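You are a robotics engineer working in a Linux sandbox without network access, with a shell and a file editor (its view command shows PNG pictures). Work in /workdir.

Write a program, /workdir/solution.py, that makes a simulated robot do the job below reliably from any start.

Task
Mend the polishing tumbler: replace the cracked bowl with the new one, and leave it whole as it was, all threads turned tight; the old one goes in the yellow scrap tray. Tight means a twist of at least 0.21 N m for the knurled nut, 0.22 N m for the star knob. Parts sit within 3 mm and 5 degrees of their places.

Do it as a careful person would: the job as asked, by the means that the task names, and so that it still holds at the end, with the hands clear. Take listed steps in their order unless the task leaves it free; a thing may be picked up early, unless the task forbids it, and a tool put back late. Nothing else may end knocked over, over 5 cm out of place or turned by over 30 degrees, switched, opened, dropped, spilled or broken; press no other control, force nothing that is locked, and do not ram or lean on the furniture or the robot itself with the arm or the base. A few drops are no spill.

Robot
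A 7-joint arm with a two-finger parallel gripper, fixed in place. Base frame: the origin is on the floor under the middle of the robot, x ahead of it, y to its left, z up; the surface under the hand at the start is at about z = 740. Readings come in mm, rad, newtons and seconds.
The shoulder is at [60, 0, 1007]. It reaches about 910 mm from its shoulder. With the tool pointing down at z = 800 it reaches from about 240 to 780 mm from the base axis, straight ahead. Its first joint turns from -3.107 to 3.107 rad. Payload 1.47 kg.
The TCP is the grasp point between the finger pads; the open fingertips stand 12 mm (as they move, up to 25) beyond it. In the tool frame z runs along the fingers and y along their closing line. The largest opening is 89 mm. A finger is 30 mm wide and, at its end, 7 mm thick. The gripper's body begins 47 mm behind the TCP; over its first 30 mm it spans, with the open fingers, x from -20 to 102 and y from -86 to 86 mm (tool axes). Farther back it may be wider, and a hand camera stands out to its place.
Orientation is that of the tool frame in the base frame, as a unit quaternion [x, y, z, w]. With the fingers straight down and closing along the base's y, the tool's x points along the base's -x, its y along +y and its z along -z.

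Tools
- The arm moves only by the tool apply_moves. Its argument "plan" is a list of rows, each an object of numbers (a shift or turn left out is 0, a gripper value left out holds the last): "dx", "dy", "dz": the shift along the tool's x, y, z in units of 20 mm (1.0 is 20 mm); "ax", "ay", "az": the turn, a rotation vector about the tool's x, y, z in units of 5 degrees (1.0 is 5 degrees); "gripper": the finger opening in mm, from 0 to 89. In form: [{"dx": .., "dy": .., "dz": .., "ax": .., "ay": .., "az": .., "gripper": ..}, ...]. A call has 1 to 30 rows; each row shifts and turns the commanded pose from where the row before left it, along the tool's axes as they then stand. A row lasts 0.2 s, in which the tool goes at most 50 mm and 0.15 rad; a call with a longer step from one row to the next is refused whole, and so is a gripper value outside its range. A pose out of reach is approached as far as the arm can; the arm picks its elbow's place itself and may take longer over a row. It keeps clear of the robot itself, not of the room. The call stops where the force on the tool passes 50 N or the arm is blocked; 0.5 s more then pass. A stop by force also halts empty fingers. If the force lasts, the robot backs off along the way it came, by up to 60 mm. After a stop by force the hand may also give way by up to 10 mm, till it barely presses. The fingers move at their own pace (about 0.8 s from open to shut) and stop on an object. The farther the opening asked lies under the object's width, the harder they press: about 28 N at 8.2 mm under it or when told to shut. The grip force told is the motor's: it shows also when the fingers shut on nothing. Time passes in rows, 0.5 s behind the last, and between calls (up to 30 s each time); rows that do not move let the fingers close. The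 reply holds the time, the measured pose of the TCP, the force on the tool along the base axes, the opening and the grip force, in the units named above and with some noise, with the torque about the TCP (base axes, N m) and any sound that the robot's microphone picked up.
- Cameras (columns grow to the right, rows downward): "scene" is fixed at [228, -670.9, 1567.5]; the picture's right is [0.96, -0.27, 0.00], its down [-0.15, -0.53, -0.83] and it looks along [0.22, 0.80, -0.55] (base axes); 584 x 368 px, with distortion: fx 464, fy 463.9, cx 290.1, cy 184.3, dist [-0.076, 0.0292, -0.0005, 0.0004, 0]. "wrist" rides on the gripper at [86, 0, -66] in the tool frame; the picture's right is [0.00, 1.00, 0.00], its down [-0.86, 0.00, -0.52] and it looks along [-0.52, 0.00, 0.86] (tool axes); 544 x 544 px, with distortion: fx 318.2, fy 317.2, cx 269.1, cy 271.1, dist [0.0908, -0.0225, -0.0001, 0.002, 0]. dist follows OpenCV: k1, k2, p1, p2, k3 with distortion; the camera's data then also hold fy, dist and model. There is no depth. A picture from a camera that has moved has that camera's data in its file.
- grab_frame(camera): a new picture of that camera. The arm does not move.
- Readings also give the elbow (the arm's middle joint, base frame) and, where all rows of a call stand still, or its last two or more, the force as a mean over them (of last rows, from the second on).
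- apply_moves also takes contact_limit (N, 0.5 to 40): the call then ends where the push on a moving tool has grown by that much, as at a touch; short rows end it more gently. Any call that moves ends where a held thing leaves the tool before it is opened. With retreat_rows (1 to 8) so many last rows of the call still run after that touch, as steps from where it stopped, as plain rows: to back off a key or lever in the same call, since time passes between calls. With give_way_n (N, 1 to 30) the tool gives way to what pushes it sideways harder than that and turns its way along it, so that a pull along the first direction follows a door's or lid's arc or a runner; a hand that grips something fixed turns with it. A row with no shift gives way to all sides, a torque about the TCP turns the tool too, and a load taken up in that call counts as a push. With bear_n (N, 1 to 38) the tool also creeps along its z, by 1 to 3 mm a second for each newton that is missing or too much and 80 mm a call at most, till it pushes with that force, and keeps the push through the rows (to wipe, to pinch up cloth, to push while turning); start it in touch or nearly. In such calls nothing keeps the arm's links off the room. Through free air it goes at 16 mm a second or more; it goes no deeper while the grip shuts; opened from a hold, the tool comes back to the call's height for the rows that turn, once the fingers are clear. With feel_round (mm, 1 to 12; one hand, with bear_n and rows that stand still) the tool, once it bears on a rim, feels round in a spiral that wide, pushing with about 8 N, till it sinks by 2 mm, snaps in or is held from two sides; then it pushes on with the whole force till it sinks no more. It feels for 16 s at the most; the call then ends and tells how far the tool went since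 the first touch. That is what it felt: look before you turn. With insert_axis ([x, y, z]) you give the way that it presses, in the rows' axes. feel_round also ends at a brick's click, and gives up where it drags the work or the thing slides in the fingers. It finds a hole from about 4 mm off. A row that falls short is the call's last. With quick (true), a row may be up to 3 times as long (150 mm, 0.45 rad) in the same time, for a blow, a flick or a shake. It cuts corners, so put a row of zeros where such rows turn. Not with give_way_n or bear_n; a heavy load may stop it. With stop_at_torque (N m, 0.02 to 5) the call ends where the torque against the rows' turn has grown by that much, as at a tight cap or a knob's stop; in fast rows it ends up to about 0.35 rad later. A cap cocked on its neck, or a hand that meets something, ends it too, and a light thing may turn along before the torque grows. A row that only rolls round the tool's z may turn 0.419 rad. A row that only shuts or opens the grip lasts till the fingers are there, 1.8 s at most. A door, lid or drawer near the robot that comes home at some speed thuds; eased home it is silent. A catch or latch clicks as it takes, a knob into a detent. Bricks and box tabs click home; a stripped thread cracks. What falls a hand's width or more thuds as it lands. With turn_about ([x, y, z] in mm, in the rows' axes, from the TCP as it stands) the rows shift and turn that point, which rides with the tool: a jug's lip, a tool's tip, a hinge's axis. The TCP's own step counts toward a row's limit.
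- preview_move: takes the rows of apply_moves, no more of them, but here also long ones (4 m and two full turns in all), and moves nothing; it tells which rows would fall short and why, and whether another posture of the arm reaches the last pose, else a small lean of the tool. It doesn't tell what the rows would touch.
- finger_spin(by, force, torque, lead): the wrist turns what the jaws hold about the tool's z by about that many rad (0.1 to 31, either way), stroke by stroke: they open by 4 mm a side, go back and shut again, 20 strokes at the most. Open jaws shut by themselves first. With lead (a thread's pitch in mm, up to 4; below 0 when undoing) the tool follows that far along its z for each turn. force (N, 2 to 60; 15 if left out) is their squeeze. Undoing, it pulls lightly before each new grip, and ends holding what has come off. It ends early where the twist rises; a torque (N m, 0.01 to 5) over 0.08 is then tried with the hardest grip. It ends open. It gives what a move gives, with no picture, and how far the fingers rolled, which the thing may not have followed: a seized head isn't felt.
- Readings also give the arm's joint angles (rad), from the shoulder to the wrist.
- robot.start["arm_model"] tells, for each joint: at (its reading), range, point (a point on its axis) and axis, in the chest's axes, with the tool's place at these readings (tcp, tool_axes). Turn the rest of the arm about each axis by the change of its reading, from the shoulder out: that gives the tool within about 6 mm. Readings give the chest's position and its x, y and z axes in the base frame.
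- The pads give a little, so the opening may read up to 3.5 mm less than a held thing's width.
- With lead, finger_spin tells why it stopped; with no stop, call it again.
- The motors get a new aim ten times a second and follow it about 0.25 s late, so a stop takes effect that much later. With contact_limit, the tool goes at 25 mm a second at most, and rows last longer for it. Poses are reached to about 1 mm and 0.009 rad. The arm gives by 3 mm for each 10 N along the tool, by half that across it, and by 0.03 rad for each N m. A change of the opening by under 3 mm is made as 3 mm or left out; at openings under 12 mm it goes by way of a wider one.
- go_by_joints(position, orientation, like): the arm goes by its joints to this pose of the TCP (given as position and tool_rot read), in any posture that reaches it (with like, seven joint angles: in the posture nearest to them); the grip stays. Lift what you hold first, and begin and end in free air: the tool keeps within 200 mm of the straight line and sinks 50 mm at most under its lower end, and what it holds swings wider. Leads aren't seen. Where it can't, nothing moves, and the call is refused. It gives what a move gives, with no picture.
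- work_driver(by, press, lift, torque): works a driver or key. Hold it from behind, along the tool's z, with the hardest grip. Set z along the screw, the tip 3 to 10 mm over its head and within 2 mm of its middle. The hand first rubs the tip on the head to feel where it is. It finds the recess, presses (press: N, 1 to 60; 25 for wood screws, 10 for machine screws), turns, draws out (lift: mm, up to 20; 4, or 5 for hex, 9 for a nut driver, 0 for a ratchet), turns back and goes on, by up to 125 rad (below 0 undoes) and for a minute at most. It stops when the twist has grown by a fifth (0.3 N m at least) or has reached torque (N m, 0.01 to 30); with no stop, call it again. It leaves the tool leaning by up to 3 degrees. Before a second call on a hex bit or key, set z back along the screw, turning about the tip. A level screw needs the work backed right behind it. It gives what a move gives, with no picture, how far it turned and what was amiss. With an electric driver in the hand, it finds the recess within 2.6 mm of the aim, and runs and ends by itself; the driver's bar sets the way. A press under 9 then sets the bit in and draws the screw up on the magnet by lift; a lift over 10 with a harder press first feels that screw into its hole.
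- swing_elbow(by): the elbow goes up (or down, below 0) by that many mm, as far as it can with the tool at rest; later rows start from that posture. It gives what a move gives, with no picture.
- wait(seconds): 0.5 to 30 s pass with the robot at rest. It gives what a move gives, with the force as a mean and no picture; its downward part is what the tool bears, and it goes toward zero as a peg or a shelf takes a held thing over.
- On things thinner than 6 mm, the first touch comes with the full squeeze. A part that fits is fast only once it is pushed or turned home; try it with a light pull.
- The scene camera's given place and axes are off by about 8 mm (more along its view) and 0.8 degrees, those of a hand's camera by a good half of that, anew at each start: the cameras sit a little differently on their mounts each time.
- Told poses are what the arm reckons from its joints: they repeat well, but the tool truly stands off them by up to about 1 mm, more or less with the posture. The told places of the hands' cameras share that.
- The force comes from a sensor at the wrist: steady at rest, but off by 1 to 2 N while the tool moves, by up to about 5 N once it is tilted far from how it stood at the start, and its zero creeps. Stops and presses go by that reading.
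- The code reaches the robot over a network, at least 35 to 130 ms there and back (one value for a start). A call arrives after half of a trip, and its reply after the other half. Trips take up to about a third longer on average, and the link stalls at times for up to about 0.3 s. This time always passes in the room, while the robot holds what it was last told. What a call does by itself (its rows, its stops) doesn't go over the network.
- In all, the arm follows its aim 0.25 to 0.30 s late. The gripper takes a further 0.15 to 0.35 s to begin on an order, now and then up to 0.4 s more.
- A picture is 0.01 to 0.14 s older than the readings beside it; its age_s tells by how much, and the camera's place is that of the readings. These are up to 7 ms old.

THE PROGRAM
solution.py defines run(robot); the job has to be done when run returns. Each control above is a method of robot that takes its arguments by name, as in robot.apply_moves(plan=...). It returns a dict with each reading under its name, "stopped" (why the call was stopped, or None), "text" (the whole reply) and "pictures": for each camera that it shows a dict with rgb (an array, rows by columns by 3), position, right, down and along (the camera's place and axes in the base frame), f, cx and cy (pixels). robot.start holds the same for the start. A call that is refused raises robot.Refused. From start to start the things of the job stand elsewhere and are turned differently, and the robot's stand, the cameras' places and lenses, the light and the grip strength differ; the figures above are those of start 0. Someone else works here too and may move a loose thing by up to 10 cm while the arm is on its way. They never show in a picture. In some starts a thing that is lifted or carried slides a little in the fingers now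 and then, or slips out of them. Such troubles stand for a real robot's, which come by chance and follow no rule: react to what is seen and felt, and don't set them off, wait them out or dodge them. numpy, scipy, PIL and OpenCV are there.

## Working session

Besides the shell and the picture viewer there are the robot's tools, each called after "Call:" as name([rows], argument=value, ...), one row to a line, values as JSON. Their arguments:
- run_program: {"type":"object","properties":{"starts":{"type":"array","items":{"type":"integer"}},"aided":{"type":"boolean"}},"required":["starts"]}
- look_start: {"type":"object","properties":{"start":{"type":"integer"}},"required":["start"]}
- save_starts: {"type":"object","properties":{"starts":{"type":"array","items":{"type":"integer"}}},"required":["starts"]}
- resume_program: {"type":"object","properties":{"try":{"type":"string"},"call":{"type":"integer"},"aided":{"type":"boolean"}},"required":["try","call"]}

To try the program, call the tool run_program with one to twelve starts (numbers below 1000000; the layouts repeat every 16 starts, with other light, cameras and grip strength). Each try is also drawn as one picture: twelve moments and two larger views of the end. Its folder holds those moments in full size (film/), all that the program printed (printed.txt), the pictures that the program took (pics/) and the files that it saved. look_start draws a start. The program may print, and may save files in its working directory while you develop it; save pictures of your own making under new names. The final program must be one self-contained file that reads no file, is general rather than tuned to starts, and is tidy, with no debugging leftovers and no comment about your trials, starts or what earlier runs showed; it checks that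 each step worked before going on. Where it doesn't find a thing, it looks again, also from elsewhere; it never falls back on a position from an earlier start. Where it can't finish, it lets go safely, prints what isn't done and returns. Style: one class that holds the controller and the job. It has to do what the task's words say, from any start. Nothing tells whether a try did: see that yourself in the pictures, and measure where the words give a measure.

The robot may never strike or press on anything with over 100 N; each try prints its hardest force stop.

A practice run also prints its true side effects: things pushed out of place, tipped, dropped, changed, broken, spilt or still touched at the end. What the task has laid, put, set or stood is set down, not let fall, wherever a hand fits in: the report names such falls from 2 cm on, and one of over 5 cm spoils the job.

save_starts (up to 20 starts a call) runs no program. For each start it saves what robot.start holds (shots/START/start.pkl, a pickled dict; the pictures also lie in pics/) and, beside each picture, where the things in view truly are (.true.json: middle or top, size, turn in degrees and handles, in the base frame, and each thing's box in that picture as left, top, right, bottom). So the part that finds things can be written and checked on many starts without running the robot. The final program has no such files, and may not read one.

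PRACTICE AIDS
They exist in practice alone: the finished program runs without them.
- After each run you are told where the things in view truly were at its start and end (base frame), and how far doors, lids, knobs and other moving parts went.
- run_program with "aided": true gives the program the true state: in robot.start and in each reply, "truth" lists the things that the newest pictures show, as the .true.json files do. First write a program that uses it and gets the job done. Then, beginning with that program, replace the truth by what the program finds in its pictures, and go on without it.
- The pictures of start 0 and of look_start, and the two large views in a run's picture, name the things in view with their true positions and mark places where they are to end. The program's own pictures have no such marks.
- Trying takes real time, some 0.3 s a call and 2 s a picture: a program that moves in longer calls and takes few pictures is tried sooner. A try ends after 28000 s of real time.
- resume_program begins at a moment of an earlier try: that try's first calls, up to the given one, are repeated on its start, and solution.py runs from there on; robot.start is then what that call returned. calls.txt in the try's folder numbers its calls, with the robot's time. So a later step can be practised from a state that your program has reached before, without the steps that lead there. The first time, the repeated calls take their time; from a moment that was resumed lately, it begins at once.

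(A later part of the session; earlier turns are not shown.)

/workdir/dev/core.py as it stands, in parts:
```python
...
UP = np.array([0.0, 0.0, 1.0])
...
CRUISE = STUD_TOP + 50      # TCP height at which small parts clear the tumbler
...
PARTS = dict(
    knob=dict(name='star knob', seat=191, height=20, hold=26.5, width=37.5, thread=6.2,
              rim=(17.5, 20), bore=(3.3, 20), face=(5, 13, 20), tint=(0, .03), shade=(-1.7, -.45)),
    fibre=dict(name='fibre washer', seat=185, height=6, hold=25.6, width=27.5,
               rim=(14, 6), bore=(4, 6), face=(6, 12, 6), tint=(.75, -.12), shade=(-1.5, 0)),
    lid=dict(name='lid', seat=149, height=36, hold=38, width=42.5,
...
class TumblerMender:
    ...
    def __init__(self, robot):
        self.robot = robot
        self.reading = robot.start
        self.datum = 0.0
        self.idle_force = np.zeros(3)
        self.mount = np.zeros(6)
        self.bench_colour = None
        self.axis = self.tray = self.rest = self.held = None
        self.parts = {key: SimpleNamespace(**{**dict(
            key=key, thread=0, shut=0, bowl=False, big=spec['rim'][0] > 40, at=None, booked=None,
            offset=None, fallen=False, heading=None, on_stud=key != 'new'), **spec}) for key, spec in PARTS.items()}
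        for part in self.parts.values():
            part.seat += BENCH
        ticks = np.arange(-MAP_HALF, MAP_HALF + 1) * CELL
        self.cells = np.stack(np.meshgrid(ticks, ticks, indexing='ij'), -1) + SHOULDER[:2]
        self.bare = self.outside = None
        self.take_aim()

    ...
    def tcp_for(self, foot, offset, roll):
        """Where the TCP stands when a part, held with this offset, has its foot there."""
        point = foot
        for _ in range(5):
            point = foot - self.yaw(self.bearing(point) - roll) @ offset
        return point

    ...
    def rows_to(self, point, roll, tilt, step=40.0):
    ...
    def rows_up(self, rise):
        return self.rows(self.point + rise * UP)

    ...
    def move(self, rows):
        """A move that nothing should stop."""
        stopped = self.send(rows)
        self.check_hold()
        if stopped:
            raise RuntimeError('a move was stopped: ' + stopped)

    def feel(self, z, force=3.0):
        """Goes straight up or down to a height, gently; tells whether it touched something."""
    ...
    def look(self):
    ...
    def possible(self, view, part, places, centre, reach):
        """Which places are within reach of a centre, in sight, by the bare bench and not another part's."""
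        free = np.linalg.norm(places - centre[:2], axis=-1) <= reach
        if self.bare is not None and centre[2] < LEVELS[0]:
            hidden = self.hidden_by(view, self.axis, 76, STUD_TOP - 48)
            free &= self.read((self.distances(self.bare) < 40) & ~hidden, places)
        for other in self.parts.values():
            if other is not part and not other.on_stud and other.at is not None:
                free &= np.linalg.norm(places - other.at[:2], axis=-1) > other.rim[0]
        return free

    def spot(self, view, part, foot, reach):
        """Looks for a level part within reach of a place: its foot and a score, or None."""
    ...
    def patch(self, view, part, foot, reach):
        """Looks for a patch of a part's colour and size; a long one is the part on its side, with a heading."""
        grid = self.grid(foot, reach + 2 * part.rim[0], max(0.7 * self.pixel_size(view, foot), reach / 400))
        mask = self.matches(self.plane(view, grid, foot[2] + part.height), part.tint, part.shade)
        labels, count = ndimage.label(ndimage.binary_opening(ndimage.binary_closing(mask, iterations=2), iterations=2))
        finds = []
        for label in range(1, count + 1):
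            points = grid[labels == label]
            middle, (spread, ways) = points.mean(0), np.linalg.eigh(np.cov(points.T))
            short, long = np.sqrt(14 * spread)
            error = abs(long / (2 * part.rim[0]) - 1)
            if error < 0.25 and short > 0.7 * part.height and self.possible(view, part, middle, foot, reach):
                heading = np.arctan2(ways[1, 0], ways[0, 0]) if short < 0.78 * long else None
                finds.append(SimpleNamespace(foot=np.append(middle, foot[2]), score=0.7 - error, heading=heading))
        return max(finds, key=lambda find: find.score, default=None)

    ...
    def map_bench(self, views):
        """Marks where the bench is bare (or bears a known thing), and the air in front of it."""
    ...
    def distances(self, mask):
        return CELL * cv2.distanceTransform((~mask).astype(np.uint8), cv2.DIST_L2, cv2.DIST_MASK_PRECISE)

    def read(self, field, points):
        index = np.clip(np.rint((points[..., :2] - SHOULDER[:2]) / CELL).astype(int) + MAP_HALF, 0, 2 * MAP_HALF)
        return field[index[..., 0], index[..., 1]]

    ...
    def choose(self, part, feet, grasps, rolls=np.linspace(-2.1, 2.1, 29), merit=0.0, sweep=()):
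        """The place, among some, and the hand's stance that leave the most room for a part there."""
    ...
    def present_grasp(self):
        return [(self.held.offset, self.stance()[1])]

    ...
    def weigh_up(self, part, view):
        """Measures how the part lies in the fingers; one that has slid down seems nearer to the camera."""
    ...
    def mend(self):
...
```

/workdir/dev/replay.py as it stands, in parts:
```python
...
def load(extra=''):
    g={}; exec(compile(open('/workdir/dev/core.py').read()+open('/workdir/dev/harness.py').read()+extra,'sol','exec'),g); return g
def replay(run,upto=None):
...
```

```bash
cd /workdir; cat dev/core.py | sed -n 560,1110p
```

```text
    def choose(self, part, feet, grasps, rolls=np.linspace(-2.1, 2.1, 29), merit=0.0, sweep=()):
        """The place, among some, and the hand's stance that leave the most room for a part there."""
        feet, best = np.atleast_2d(feet), None
        top = self.heights(part, feet[0, 2])
        fields = [self.distances(top >= level) for level in LEVELS]
        for (offset, tilt), roll in product(grasps, rolls):
            point = self.tcp_for(feet, offset, roll)
            high = point + UP * (170 if part.key == 'lid' else 20)
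            tilts = (tilt, *sweep)
            reach = np.min([self.spare_reach(at, roll, lean) for at, lean in product((point, high), tilts)], 0)
            room = np.min([self.hand_room(fields, point, roll, lean, self.opening(part)) for lean in tilts], 0)
            score = np.where((reach > 0) & (room > 1), merit + np.minimum(room, 20)
                             + 0.3 * np.minimum(reach, 10) - 45 * tilt - abs(roll), -np.inf)
            k = score.argmax()
            if np.isfinite(score[k]) and (best is None or score[k] > best.score):
                best = SimpleNamespace(score=score[k], foot=feet[k].copy(), point=point[k],
                                       roll=roll, tilt=tilt, offset=offset)
        return best

    def choose_berth(self, part, grasps, sweep=()):
        """Where to lay a part aside: a washer on the rest if it can be, else on the bare bench."""
        if self.rest and part.height < 10:
            taken = self.heights(part, REST_TOP) > BENCH
            feet = np.array([[*(self.rest.centre + slot * self.rest.along), REST_TOP] for slot in REST_SLOTS])
            feet = feet[self.read(self.distances(taken), feet) > part.rim[0] + 6]
            berth = len(feet) and self.choose(part, feet, grasps)
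            if berth:
                return berth
        taken = self.heights(part, BENCH) > BENCH
        room = np.minimum(self.distances(taken) - part.rim[0], self.distances(self.outside) - min(part.rim[0] + 15, 45))
        away = np.linalg.norm(self.cells - self.axis, axis=2)
        merit = 1.5 * np.minimum(room, 22) + 0.1 * np.minimum(self.distances(self.outside), 90) - 0.02 * away
        usable = (room > 3) & (np.linalg.norm(self.cells - SHOULDER[:2], axis=2) < 760)
        sparse = np.s_[::2, ::2] if part.key == 'lid' else np.s_[::4, ::4]
        places, merit = self.cells[sparse][usable[sparse]], merit[sparse][usable[sparse]]
        feet = np.column_stack([places, np.full(len(places), BENCH)])
        rolls = np.linspace(-1.5, 1.5, 11) if sweep else np.linspace(-2.1, 2.1, 15)
        berth = len(feet) and self.choose(part, feet, grasps, rolls, merit, sweep)
        if not berth:
            raise RuntimeError(f'there is no room for the {part.name}')
        return berth

    # -------------------------------------------------------------------- survey

    def overview(self, bearings):
        views = []
        if not self.held:
            self.grip(89)
        for angle in np.radians(bearings):
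            self.travel(np.append(SHOULDER[:2] + 490 * self.yaw(angle)[:2, 0], BENCH + 490), 0.0, 0.45)
            views.append(self.look())
        return views

    def look_round(self, place):
        return self.overview(np.degrees(self.bearing(place)) + np.array([22, 0, -22]))

    def look_down(self, place):
        """The view from straight above a place, with the hand empty."""
        point = np.append(place[:2] - 63 * self.yaw(self.bearing(place))[:2, 0], CRUISE + 20)
        self.travel(self.within_reach(point, 0.0, 0.3), 0.0, 0.3)
        self.grip(89)
        return self.look()

    def survey(self):
        """Finds tumbler, tray, rest and new bowl, calibrates the camera and maps the bench."""
        lid, new = self.parts['lid'], self.parts['new']
        self.send(self.rows_up(np.clip(BENCH + 400 - self.point[2], 0, 150)), contact_limit=15)
        self.anchor(np.append(SHOULDER[:2] + 490 * self.yaw(np.radians(64))[:2, 0], BENCH + 490),
                    0.0, 0.45, like=[1.0, 0.1, 0.0, 1.2, 0.0, 1.6, 0.0])
        views = []
        for bearings in ((64, 38, 12), (-15, -45), (50, 85)):
            views += self.overview(bearings)
            upper = np.concatenate([view.log[:len(view.log) // 2:4, ::4].reshape(-1, 3) for view in views])
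            grey = upper[np.ptp(upper, axis=1) < 0.2]
            self.bench_colour = np.median(grey[grey.mean(1) > np.percentile(grey.mean(1), 50)], axis=0)
            self.tray = self.find_box(views, TRAY)
            if not self.tray:
                continue
            border = self.box(self.tray, 45) & ~self.box(self.tray, 25)
            near = np.concatenate([self.plane(view, self.cells, BENCH)[border] for view in views])
            shade = near.mean(1)
            self.bench_colour = np.median(near[np.abs(shade - np.nanpercentile(shade, 75)) < 0.3], axis=0)
            tumbler = self.spot_best(views, lid, np.append(self.tray.centre, lid.seat), 500)
            new.at = self.spot_best(views, new, np.append(self.tray.centre, BENCH), 700)
            if tumbler is not None and new.at is not None:
                break
        else:
            raise RuntimeError('the tumbler, the new bowl and the tray were not all found')
        self.axis = tumbler[:2]
        self.calibrate()
        self.tray, self.rest = self.find_box(views, TRAY) or self.tray, self.find_box(views, REST)
        closer = self.spot_best(views, new, new.at, 40)
        new.at = new.at if closer is None else closer
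        self.map_bench(views)

    def calibrate(self):
        """Fits the camera's mount and the stud's axis to the lid's rim, seen from all round."""
        lid, knob = self.parts['lid'], self.parts['knob']
        radius, height = lid.rim[0], lid.seat + lid.rim[1]
        views, rims = [], []
        for inward, rise, roll in ((70, 60, 0.0), (0, 9, -2.2), (0, 9, -0.75), (0, 9, 0.75), (40, -5, 1.5), (0, 9, 2.2)):
            place = self.axis - inward * self.yaw(self.bearing(self.axis))[:2, 0]
            self.travel(np.append(place, CRUISE + rise), roll)
            view = self.look()
            centre, score = max((self.circle(view, np.append(self.axis, height + error), radius, 35)
                                 for error in range(-16, 17, 4)), key=lambda found: found[1])
            if score > 0.45:
                views.append(view)
                rims.append(self.outline(view, centre, radius, 2.5, 90))
        if len(views) < 5:
            raise LookupError('the tumbler is not where it was')

        def misfit(x):
            mount = np.append(x[:3], x[3:6] / 100)
            return np.concatenate([x[:6] * np.repeat([0.01, 0.05], 3)] + [
                np.linalg.norm(self.meet(view, rays, height, mount) - x[6:], axis=1) - radius
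                for view, rays in zip(views, rims)])
        fit = least_squares(misfit, np.append(np.zeros(6), self.axis), loss='soft_l1', f_scale=0.5)
        fit = least_squares(misfit, fit.x, loss='cauchy', f_scale=0.2)
        if np.median(np.abs(fit.fun)) > 0.4:
            raise LookupError('the views of the tumbler disagree')
        self.mount, self.axis = np.append(fit.x[:3], fit.x[3:6] / 100), fit.x[6:]
        error = self.touch_top(knob, np.append(self.axis, knob.seat))
        self.datum += error
        self.point = self.point - error * UP

    def touch_top(self, part, foot):
        """Feels how far the top of the knob or the nut, beside its collar, stands over its proper height."""
        top = foot[2] + part.height + self.fingertip(21)
        self.move(self.rows_to([*foot[:2], top + 20], self.stance()[0], 0.0) + [dict(gripper=21.0)])
        touched = self.feel(top - 12)
        error = self.point[2] - top + 0.3
        self.move(self.rows_up(top + 25 - self.point[2]))
        if not touched:
            raise LookupError(f'the {part.name} was not felt')
        return error

    # ------------------------------------------------------------------ handling

    @staticmethod
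    def opening(part):
        return part.width + (27 if part.bowl else 18 if part.key == 'lid' else 12)

    @staticmethod
    def grasps(part, tilts):
        """The ways to hold a part: its foot from the TCP, along the hand's level axes, and the tilt."""
        corner = FINGER_HALF if part.height > 10 else 0
        return [(np.array([PAD * np.sin(tilt), aside, PAD * (1 - np.cos(tilt)) - corner * np.sin(tilt) - part.hold]), tilt)
                for tilt in tilts for aside in ((RIM_GRIP, -RIM_GRIP) if part.bowl else (0.0,))]

    def present_grasp(self):
        return [(self.held.offset, self.stance()[1])]

    def hand_to_bench(self):
        """The measured TCP and the hand's level axes."""
        point, frame = self.pose()
        return point, self.yaw(np.arctan2(frame[0, 1], -frame[1, 1]))

    def follow_stud(self, view):
        """Keeps the axis up to date from the stud's tip."""
        tip, score = self.circle(view, np.append(self.axis, STUD_TOP), 2.0, 2.5)
        if score > 0.5 and not self.parts['knob'].on_stud:
            self.axis = tip[:2]

    def find_tumbler(self, view):
        """Checks by the rim of lid, bowl or plate that the tumbler stands where it did."""
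        top = next((part for part in map(self.parts.get, ('lid', 'old', 'new')) if part.on_stud), None)
        if top:
            foot = self.spot_best([view], top, np.append(self.axis, top.seat), 120)
        else:
            foot, score = self.circle(view, np.append(self.axis, self.parts['new'].seat), PLATE_RADIUS, 120)
            foot = foot if score > 0.45 else None
        if foot is None:
            return False
        if np.linalg.norm(foot[:2] - self.axis) < 3:
            return True
        self.axis = foot[:2]
        return False

    def over_stud(self, roll, z=CRUISE):
        """Brings the hand over the stud, and gives the view from there."""
        for attempt in range(4):
            self.travel(np.append(self.axis, z if attempt != 1 else z + 80), roll)
            view = self.look()
            if self.find_tumbler(view) and attempt != 1:
                self.follow_stud(view)
                return view
        raise RuntimeError('the tumbler was lost from sight')

    def close_on(self, part, offset):
        self.grip(part.shut)
        if not self.holds(part):
            self.grip(self.opening(part))
            raise LookupError(f'the {part.name} was missed')
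        self.held, part.offset = part, offset

    def let_go(self, part):
        self.held = None
        self.grip(self.opening(part))

    def slide(self, z, slack, spare=0.0):
        """Slides the held part along the stud to within slack of a height, easing it past the threads.

        A stop that stays after three tries may lie farther off by spare.
        """
        way, line = np.sign(z - self.point[2]), self.point
        for attempt in range(9):
            if not self.feel(z, 5.0) or way * (z - self.point[2]) < slack + spare * (attempt > 2):
                return True
            ease = self.give_way()
            if np.linalg.norm(ease) > 0.25:
                line = place = self.point + 0.7 * ease / np.linalg.norm(ease)
            else:
                place = line + (0.8 + 0.1 * attempt) * self.yaw(2.4 * attempt)[:, 0]
            self.move(self.rows_up(-2 * way) + self.rows(np.append(place[:2], self.point[2])))
        return False

    def unscrew(self, part):
        """Turns the held nut or knob, stroke by stroke, till a light pull finds it free."""
        self.held = None
        rows = self.rows_roll(-0.4, 0.1) + self.rows_roll(0.4 - 2 * ROLL_LIMIT)
        for _ in range(16):
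            self.move(rows + self.rows_up(4.2) + [{}])
            if not self.holds(part):
                raise LookupError(f'the {part.name} was missed')
            back = self.point + self.give_way() + (STROKE_RISE - 4.2) * UP
            if self.force()[2] > -2.0:
                self.held = part
                if not self.feel(self.point[2] + 7, 5.0):
                    return
                self.held = None
            rows = (self.rows(back) + [dict(gripper=self.opening(part))] + self.rows_roll(2 * ROLL_LIMIT)
                    + [dict(gripper=0.0)] + self.rows_roll(-2 * ROLL_LIMIT))
        raise RuntimeError(f'the {part.name} does not come off')

    def take_off(self, part):
        """Takes the topmost part off the stud; the hand leans where the stud would meet its palm."""
        self.grip(self.opening(part))
        part.at = np.append(self.axis, BENCH)
        roll = np.pi / 2 if part.bowl else ROLL_LIMIT if part.thread else 0.0
        depth = STUD_TOP - part.seat - part.hold + PAD
        tilt = 0.0 if part.bowl or depth < PALM_BACK + PAD else np.arccos((PALM_BACK + PAD) / depth)
        if part.key == 'lid':
            tilt = self.choose_berth(part, self.grasps(part, LID_TILTS)).tilt
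        offset = self.grasps(part, [tilt])[0][0]
        self.over_stud(roll)
        point = self.tcp_for(np.append(self.axis, part.seat), offset, roll)
        self.settle([*point[:2], CRUISE - 8], roll, tilt)
        if self.feel(point[2], 4.0) and self.point[2] > point[2] + 1.5:
            raise LookupError(f'the hand was stopped on its way to the {part.name}')
        self.close_on(part, offset)
        self.move(self.rows(self.point + self.give_way()))
        if part.thread:
            self.unscrew(part)
        if not self.slide(STUD_TOP - offset[2] + 8, 4):
            raise RuntimeError(f'the {part.name} is stuck on the stud')
        part.on_stud, part.booked = False, None

    def search(self, part):
        """Finds a lost part: on the stud, on the lid, near its last place or anywhere on the bench."""
        lid, last = self.parts['lid'], np.append(part.at[:2], BENCH)
        self.grip(self.opening(part))
        view = self.look_down(self.axis)
        self.find_tumbler(view)
        part.on_stud = bool(self.spot(view, part, np.append(self.axis, part.seat), 5))
        if part.on_stud:
            return
        on_lid = np.append(self.axis, lid.seat + lid.face[2])
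        foot = self.spot_best([view], part, on_lid, 65, any_lie=True) if lid.on_stud else None
        if foot is None:
            foot = self.spot_best([self.look_down(last)], part, last, 150, any_lie=True)
        if foot is None:
            foot = self.spot_best(self.look_round(self.axis), part, last, 600, any_lie=True)
        if foot is None:
            raise LookupError(f'the {part.name} cannot be found')
        for box, floor in ((self.tray, TRAY_FLOOR), (self.rest, REST_TOP)):
            if box and foot[2] == BENCH and self.read(self.box(box), foot):
                foot[2] = floor
        view = self.look_down(foot)
        patch = self.patch(view, part, foot, 25) if part.thread else None
        part.at, part.heading = (patch.foot, patch.heading) if patch else (foot, None)
        part.fallen = bool(part.thread)
        self.map_bench([view])

    def hover_over(self, part):
        """Brings the open hand over a loose part, where it is seen again; gives the grasp."""
        tilts = np.radians((0, 10, 20, 28, 35, 42) if part.big else (0, 10, 20) if part.thread else (0,))
        rolls = np.linspace(-2.1, 2.1, 29)
        if part.heading is not None:
            rolls = self.bearing(part.at) - part.heading + np.pi * np.arange(-2, 3)
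        self.grip(self.opening(part))
        for _ in range(3):
            grasp = self.choose(part, part.at, self.grasps(part, tilts), rolls[np.abs(rolls) < ROLL_LIMIT])
            if not grasp:
                raise RuntimeError(f'the {part.name} is out of reach')
            self.travel(grasp.point + HOVER * UP, grasp.roll, grasp.tilt)
            if part.heading is not None:
                return grasp
            found = self.spot(self.look(), part, part.at, 30)
            if not found:
                break
            moved, part.at = np.linalg.norm(found.foot - part.at), found.foot
            if moved < 6:
                return grasp
        raise LookupError(f'the {part.name} is not where it was')

    def pick_up(self, part):
        """Takes a part that lies loose."""
        grasp = self.hover_over(part)
        point = self.tcp_for(part.at, grasp.offset, grasp.roll)
        self.settle(point + (HOVER - 10) * UP, grasp.roll, grasp.tilt)
        stopped = self.send(self.rows_to(point, grasp.roll, grasp.tilt), contact_limit=4.0)
        if stopped and self.point[2] > point[2] + 2:
            raise LookupError(f'the hand was stopped on its way to the {part.name}')
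        self.close_on(part, grasp.offset)
        self.move(self.rows_up(15))

    def weigh_up(self, part, view):
        """Measures how the part lies in the fingers; one that has slid down seems nearer to the camera."""
        point, axes = self.hand_to_bench()
        foot = point + axes @ part.offset
        if part.big:
            bore, score = self.circle(view, foot + part.bore[1] * UP, part.bore[0], 10)
            found = bore - part.bore[1] * UP if score > 0.4 else None
        else:
            found = self.spot_best([view], part, foot, 10)
        if found is not None:
            sight = found + part.bore[1] * UP - self.camera(view)[0]
            slid = sight * ((foot - found)[:2] @ sight[:2]) / (sight[:2] @ sight[:2] + 15 ** 2)
            part.offset = axes.T @ (found + slid * (part.big or slid[2] < -3) - point)

    def set_down(self, part, berth):
        """Lowers the held part till it stands, and lets go."""
        self.travel(berth.point + HOVER * UP, berth.roll, berth.tilt)
        if not part.fallen:
            self.weigh_up(part, self.look())
        point = self.tcp_for(berth.foot, part.offset, berth.roll)
        self.move(self.rows_to(point + (HOVER - 10) * UP, berth.roll, berth.tilt))
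        rows = self.rows_to(point + 12 * UP, berth.roll, berth.tilt)
        early = self.send(rows, contact_limit=4.0)
        self.check_hold()
        if early or not self.feel(point[2] - 10):
            self.move(self.rows_up(30))
            return False
        part.at = berth.foot
        self.let_go(part)
        self.move(self.rows_to(self.point + 45 * UP, berth.roll, berth.tilt))
        return True

    def lay_aside(self, part, sweep=()):
        """Sets the held part on a free place, with room for the hand to lean by the sweep's tilts."""
        for _ in range(4):
            berth = self.choose_berth(part, self.present_grasp(), sweep)
            if self.set_down(part, berth):
                return berth
            self.bare &= ~self.disc(berth.foot, part.rim[0])
            if berth.foot[2] > BENCH:
                self.bare &= ~self.box(self.rest)
                self.rest = None
        raise RuntimeError(f'the {part.name} could not be laid aside')

    def scrap(self, part):
        """Sets the part in the middle of the tray, and looks whether it stands there."""
        for _ in range(3):
            berth = self.choose(part, np.append(self.tray.centre, TRAY_FLOOR), self.present_grasp())
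            if berth and self.set_down(part, berth):
                break
            self.tray = self.find_box(self.look_round(self.tray.centre), TRAY) or self.tray
        else:
            raise RuntimeError(f'the {part.name} could not be put in the tray')
        views = self.overview([np.degrees(self.bearing(self.tray.centre))])
        self.tray = self.find_box(views, TRAY) or self.tray
        foot = self.spot_best(views, part, part.at, 120)
        part.at = part.at if foot is None else foot
        if np.linalg.norm(part.at[:2] - self.tray.centre) > 20:
            raise LookupError(f'the {part.name} is not in the middle of the tray')

    def topple(self, part, roll, middle):
        """Gives a loose part, whose middle is that high, a quarter turn about the fingers' closing line."""
        first, last = TOPPLE_TILTS
        aside = (middle - 2) / np.sin(first) - FINGER_HALF
        offsets = [np.array([aside * np.cos(tilt) + PAD * np.sin(tilt), 0,
                             -PAD * np.cos(tilt) - FINGER_HALF * abs(np.sin(tilt)) - 2]) for tilt in TOPPLE_TILTS]
        take, leave = (self.tcp_for(part.at, offset, roll) for offset in offsets)
        self.grip(self.opening(part))
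        self.move(self.rows_to(take + 40 * UP, roll, first))
        self.settle(take + 30 * UP, roll, first)
        self.feel(take[2])
        self.close_on(part, offsets[0])
        self.move(self.rows_up(20) + self.rows_to(leave + 18 * UP, roll, last))
        self.feel(leave[2] - 6, 2.0)
        self.let_go(part)
        self.move(self.rows_up(45))

    def set_upright(self, part):
        """Sets the held nut or knob on a free place and turns it over till it lies collar down."""
        roll = self.lay_aside(part, TOPPLE_TILTS).roll
        for _ in range(5):
            excess = self.touch_top(part, part.at)
            if abs(excess) < 2:
                part.fallen, part.heading = False, None
                return
            self.topple(part, roll, part.rim[0] if excess > 0 else (part.height + excess) / 2)
            patch = self.patch(self.look_down(part.at), part, part.at, 10)
            if not patch:
                break
            part.at = patch.foot
            self.grip(self.opening(part))
            self.travel(part.at + (part.hold + HOVER) * UP, roll)
        raise LookupError(f'the {part.name} does not lie upright')

    def hangs_on_stud(self):
        """Whether the held part meets the stud when it is pushed sideways."""
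        start = self.point
        self.move(self.rows_up(3) + self.rows(self.point + 3 * self.frame[:, 1]) + [{}])
        push = -self.force() @ self.frame[:, 1]
        self.move(self.rows(start + 3 * UP) + self.rows(start))
        return push > 1.0

    def thread_on(self, part):
        """Threads the held part on the stud and lowers it to its seat or thread; tells whether it went."""
        roll, tilt = -ROLL_LIMIT if part.thread else 0.0, self.stance()[1]
        if part.bowl:
            roll = np.sign(part.offset[1]) * (np.pi / 2 if tilt < 0.2 else 0.9)
        self.travel(self.tcp_for(np.append(self.axis, STUD_TOP + (12 if part.big else 40)), part.offset, roll), roll, tilt)
        view = self.look()
        if not part.big:
            if not self.find_tumbler(view):
                return False
            self.follow_stud(view)
        self.weigh_up(part, view)
        above = self.tcp_for(np.append(self.axis, STUD_TOP + 8), part.offset, roll)
        self.settle(above, roll, tilt)
        seated = part.seat + part.thread - part.offset[2]
        lowest = seated - 4 if part.bowl else max(seated - 4, STUD_TOP - PALM_BACK)
        slack = max(seated + 3 - lowest, 1.5)
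        if self.slide(lowest, slack, 7):
            if self.point[2] < lowest + slack and not part.big or self.hangs_on_stud():
                return True
        if not self.slide(above[2], 4):
            raise RuntimeError(f'the {part.name} is stuck on the stud')
        return False

    def put_on(self, part):
        if part.fallen:
            self.set_upright(part)
            self.pick_up(part)
        if not any(self.thread_on(part) for _ in range(3)):
            self.lay_aside(part)
            raise LookupError(f'the {part.name} did not go on the stud')
        part.on_stud = True
        self.let_go(part)
        if not part.thread:
            self.move(self.rows_up(max(CRUISE - self.point[2], 0)))
            return
        self.screw_tight(part)
        self.move(self.rows_up(15))
        if self.touch_top(part, np.append(self.axis, part.seat)) > 2.0:
            raise LookupError(f'the {part.name} jammed before it was down')

    def screw_tight(self, part):
        """Turns the nut or knob down, stroke by stroke, till it takes the whole torque."""
        point = np.append(self.axis, part.seat + part.thread + part.hold)
        for _ in range(18):
            self.move([dict(gripper=self.opening(part))] + self.rows_roll(-ROLL_LIMIT - self.stance()[0])
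                      + self.rows_to(point, -ROLL_LIMIT, 0.0) + [dict(gripper=0.0)] + self.rows_up(-1.0))
            if not self.send(self.rows_roll(2 * ROLL_LIMIT), stop_at_torque=0.1):
                point = point + self.give_way()
                point[2] = max(point[2] - STROKE_RISE, part.seat + part.hold)
                continue
            self.reading = self.robot.finger_spin(by=1.5, force=25.0, torque=TIGHT, lead=PITCH)
            self.take_aim()
            if 'torque' in (self.reading['stopped'] or ''):
                return
        part.fallen = True
        raise LookupError(f'the {part.name} does not tighten')

    # ----------------------------------------------------------------------- job

    def transfer(self, part, deliver):
        """Fetches a part and delivers it, anew if it is missed or lost on the way."""
        for attempt in range(7):
            try:
                if attempt or part.fallen:
                    self.search(part)
                if part.on_stud:
                    self.take_off(part)
                else:
                    self.pick_up(part)
                deliver(part)
                return
            except LookupError as trouble:
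                print(f'{trouble}; looking for it again')
        raise RuntimeError(f'the {part.name} could not be moved')

    def get_ready(self):
        for _ in range(3):
            try:
                self.survey()
                break
            except LookupError as trouble:
                print(f'{trouble}; looking again')
        else:
            raise RuntimeError('the tumbler could not be located')
        lid = self.parts['lid']
        lid.booked = self.choose_berth(lid, self.grasps(lid, LID_TILTS)).foot

    def give_up(self):
        """Lays aside what is held, or else lowers it till it stands, and clears the hand."""
        self.take_aim()
        point, axes = self.hand_to_bench()
        if self.held:
            foot = point + axes @ self.held.offset
            if foot[2] > STUD_TOP or np.linalg.norm(foot[:2] - self.axis) > 15:
                with suppress(LookupError, RuntimeError, self.robot.Refused):
                    self.lay_aside(self.held)
        with suppress(self.robot.Refused):
            self.take_aim()
            if self.held:
                self.held = None
                self.feel(BENCH + 20)
            self.grip(min(self.reading['finger_gap'] + 14, 89))
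            self.feel(max(self.point[2], CRUISE + 50), 8.0)

    def mend(self):
        stack = [self.parts[key] for key in STACK]
        steps = ([(f'take off the {part.name}', part, self.lay_aside) for part in stack]
                 + [('scrap the cracked bowl', self.parts['old'], self.scrap)]
                 + [(f'fit the {part.name}', part, self.put_on) for part in [self.parts['new']] + stack[::-1]])
        try:
            self.get_ready()
            while steps:
                self.transfer(*steps[0][1:])
                steps.pop(0)
            self.move(self.rows_to(self.point + 60 * UP, *self.stance()))
            print('The tumbler is mended.')
        except (LookupError, RuntimeError, self.robot.Refused) as trouble:
            print(f'Stopped: {trouble}. Not done: ' + ', '.join(step[0] for step in steps) + '.')
            self.give_up()


def run(robot):
    TumblerMender(robot).mend()
```

```bash
cd /workdir; sed -n 312,328p dev/core.py; cat dev/build.sh dev/harness.py dev/x_rec.py dev/tr.sh; ls runs | tail -20
```

```text
        return self.sample(view, view.log, np.dstack([grid, np.full(grid.shape[:2], z)]))

    def meet(self, view, rays, z, mount=None):
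        place, axes = self.camera(view, mount)
        rays = rays @ axes.T
        return place[:2] + rays[:, :2] * ((z - place[2]) / rays[:, 2:])

    def pixel_size(self, view, point):
        place, axes = self.camera(view)
        return max((point - place) @ axes[:, 2], 50.0) / view.lens[0, 0]

    # -------------------------------------------------------------------- vision

    def tones(self, colours):
        """Shade and the two tints of log colours, against the bench."""
        red, green, blue = np.moveaxis(colours - self.bench_colour, -1, 0)
        return (red + green + blue) / 3, red - green, blue - green
#!/bin/sh
# build.sh [extra.py]: development build of solution.py
cd /workdir/dev; cat core.py harness.py $1 > ../solution.py; python3 -m py_compile ../solution.py


# ======================= development harness =======================
import pickle, traceback, time
class Spy:
    def __init__(s, robot, log):
        s._r, s._log, s.start, s.Refused, s.calls, s.truth = robot, log, robot.start, robot.Refused, [], {}
        s._see(robot.start)
    def _see(s, r):
        for t in r.get('truth') or []: s.truth[t['name']] = t
    def __getattr__(s, name):
        def call(**kw):
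            try: r = getattr(s._r, name)(**kw)
            except s.Refused as e:
                s._log(f'REFUSED {name} {e}'); s.calls.append((name, kw, str(e))); raise
            slim = dict(r)
            if r.get('pictures'): slim['pictures'] = {c: {k: v for k, v in p.items() if k != 'rgb'} for c, p in r['pictures'].items()}
            s.calls.append((name, kw, slim)); s._see(r)
            if name == 'grab_frame': s._log(f'  #{len(s.calls)} pic')
            else:
                skip = ('time_s','position','tool_rot','ft_','finger_gap','grip_force','joint angles','elbow','chest','joints allow','mean force','stops so far','stopped')
                extra = ' | '.join(x for x in r['text'].split('\n') if not x.startswith(skip))
                opt = {k: v for k, v in kw.items() if k not in ('plan', 'position', 'orientation', 'like')}
                s._log(f"  #{len(s.calls)} {name[:5]}{len(kw.get('plan', ''))} {opt or ''} t{r['time_s']} p{r['position']} F{r['ft_force']} Tz{r['ft_torque'][2]} g{r['finger_gap']} j7 {r['joint angles'][6]} {(r['stopped'] or '')[:60]} {extra[:200]}")
            return r
        return call
def fmt(x):
    if isinstance(x, np.ndarray): return str(np.round(x, 2).tolist()) if x.size < 10 else 'arr'
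    if isinstance(x, SimpleNamespace):
        return x.key if hasattr(x, 'key') else 'view' if hasattr(x, 'lens') else '{' + ' '.join(f'{k}={fmt(v)}' for k, v in vars(x).items()) + '}'
    if isinstance(x, (list, tuple)): return '(' + ','.join(map(fmt, x[:4])) + ')'
    if isinstance(x, (float, np.floating)): return f'{x:.2f}'
    return getattr(x, '__name__', None) or str(x)
def traced(robot, lines):
    spy = Spy(robot, lines.append)
    m = TumblerMender(spy)
    def wrap(name):
        f = getattr(m, name)
        def g(*a, **k):
            if name in ('transfer',): lines.append(f'== {name} {fmt(a)}')
            try: r = f(*a, **k)
            except Exception as e:
                if name in ('take_off', 'pick_up', 'put_on', 'lay_aside', 'scrap', 'survey'): lines.append(f'!! {name}: {e!r}')
                raise
            note = ''
            if name == 'weigh_up': note = 'offset ' + fmt(a[0].offset)
            if name in ('follow_stud', 'calibrate'): note = f'axis {fmt(m.axis)}' + (f' mount {fmt(m.mount*[1,1,1,100,100,100])} datum {m.datum:.2f}' if name == 'calibrate' else '')
            if name == 'feel': note = 'err ' + fmt(m.pose()[0] - m.point)
            if name not in ('take_off', 'pick_up', 'put_on', 'lay_aside', 'scrap', 'survey', 'transfer'):
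                lines.append(f' {name} {fmt(a[1:] if name in ("spot", "circle", "find_box") and False else a)[:70]} -> {fmt(r)} {note}')
            return r
        g.__name__ = name
        setattr(m, name, g)
    for name in ('transfer', 'take_off', 'pick_up', 'put_on', 'lay_aside', 'scrap', 'survey', 'spot', 'weigh_up', 'follow_stud', 'calibrate', 'choose', 'find_box', 'feel') + EXTRA_TRACE:
        if hasattr(m, name): wrap(name)
    return spy, m
EXTRA_TRACE = ('slide', 'touch_top', 'hangs_on_stud', 'search', 'patch', 'topple', 'set_upright')
def job(m): m.mend()
def run(robot):
    lines = []
    spy, m = traced(robot, lines)
    try: job(m)
    except Exception:
        lines.append(traceback.format_exc()); print(traceback.format_exc()[-500:])
    open('trace.txt', 'w').write('\n'.join(lines))
    start = {k: v for k, v in robot.start.items() if k != 'pictures'}
    pickle.dump(dict(start=start, calls=spy.calls), open('calls.pkl', 'wb'))
    print('t', m.reading['time_s'], 'calls', len(spy.calls))

def job(m):
    m.get_ready()
    for k in ('knob','fibre','lid','nut'): m.transfer(m.parts[k], m.lay_aside)
    for k,turns in (('nut',2),('knob',1),('nut',1)):
        p=m.parts[k]
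        m.transfer(p,lambda p:None)
        b=m.lay_aside(p,TOPPLE_TILTS)
        for q in range(turns): m.topple(p,b.roll,p.rim[0] if q else 6.5)
        p.fallen=True
        m.transfer(p,m.set_upright)
        m.transfer(p,m.lay_aside)
        print(k,'done',m.reading['time_s'])
#!/bin/sh
# tr.sh RUN [grep-args]: compact trace
cat /workdir/runs/$1/trace.txt | sed 's/stopped in row \([0-9]*\): the force on the tool changed.*/CONTACT/; s/{.contact_limit.: \([0-9.]*\)}/cl\1/; s/stopped in row \([0-9]*\): the torque grew.*/TORQUE\1/; s/{.stop_at_torque.: \([0-9.]*\)}/tq\1/; s/, /,/g' | cut -c1-${2:-170}
013_start9
014_start16
014_start17
014_start18
014_start19
014_start20
014_start21
014_start23
014_start24
014_start26
014_start27
014_start29
014_start30
015_start0
016_start0
017_start0
018_start0
018_start5
019_start0
019_start6
```

```bash
cd /workdir/dev; cp core.py core_v3.py; cat > /tmp/p1.py <<'EOF'
s=open('/workdir/dev/core.py').read()
def sub(a,b):
    global s
    assert s.count(a)==1,(s.count(a),a)
    s=s.replace(a,b)
sub("""            free &= self.read((self.distances(self.bare) < 40) & ~hidden, places)
""","""            free &= self.read((self.distances(self.bare) < 40) & ~hidden & ~self.outside, places)
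        for decoy in part.decoys:
            free &= np.linalg.norm(places - decoy[:2], axis=-1) > 15
""")
sub("score=0.7 - error, heading=heading))","score=0.85 - error, heading=heading))")
sub("""            offset=None, fallen=False, heading=None, on_stud=key != 'new'), **spec}) for key, spec in PARTS.items()}
""","""            offset=None, fallen=False, heading=None, decoys=[], on_stud=key != 'new'), **spec})
            for key, spec in PARTS.items()}
""")
sub("""        patch = self.patch(view, part, foot, 25) if part.thread else None
        part.at, part.heading = (patch.foot, patch.heading) if patch else (foot, None)
        part.fallen = bool(part.thread)
        self.map_bench([view])
""","""        patch = self.patch(view, part, foot, 25) if part.thread else None
        found = patch or self.spot(view, part, foot, 25)
        if not found:
            part.decoys.append(foot)
            raise LookupError(f'what looked like the {part.name} is something else')
        part.at, part.heading, part.fallen = found.foot, patch and patch.heading, bool(part.thread)
        self.map_bench([view])
""")
sub("""        self.move(self.rows_up(20) + self.rows_to(leave + 18 * UP, roll, last))
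        self.feel(leave[2] - 6, 2.0)
""","""        self.move(self.rows_up(20) + self.rows_to(leave + 18 * UP, roll, last) + self.rows_up(-9) + [{}])
        self.feel(leave[2] - 6, 3.5)
""")
sub("""        if not part.fallen:
            self.weigh_up(part, self.look())
        point = self.tcp_for(berth.foot, part.offset, berth.roll)
""","""        view = self.look()
        if self.bowl_was_moved(view) and not self.choose(part, berth.foot, self.present_grasp(), [berth.roll]):
            return False
        if not part.fallen:
            self.weigh_up(part, view)
        point = self.tcp_for(berth.foot, part.offset, berth.roll)
""")
sub("""    def over_stud(self, roll, z=CRUISE):
""","""    def bowl_was_moved(self, view):
        \"\"\"Keeps the place of the waiting new bowl up to date, and tells whether it has changed.\"\"\"
        new = self.parts['new']
        found = None if new.on_stud or new is self.held else self.spot(view, new, new.at, 130)
        moved = found is not None and np.linalg.norm(found.foot - new.at) > 10
        if moved:
            new.at = found.foot
        return moved

    def over_stud(self, roll, z=CRUISE):
""")
open('/workdir/dev/core.py','w').write(s)
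EOF
python3 /tmp/p1.py; sed -i "s/'set_upright')$/'set_upright', 'bowl_was_moved')/" harness.py; cat > x_tight.py <<'EOF'

def job(m):
    m.mend()
EOF
./build.sh; awk 'length>120{print FILENAME": "FNR": "length}' core.py
```

```text
core.py: 550: 122
core.py: 664: 121
core.py: 711: 123
core.py: 1003: 123
```

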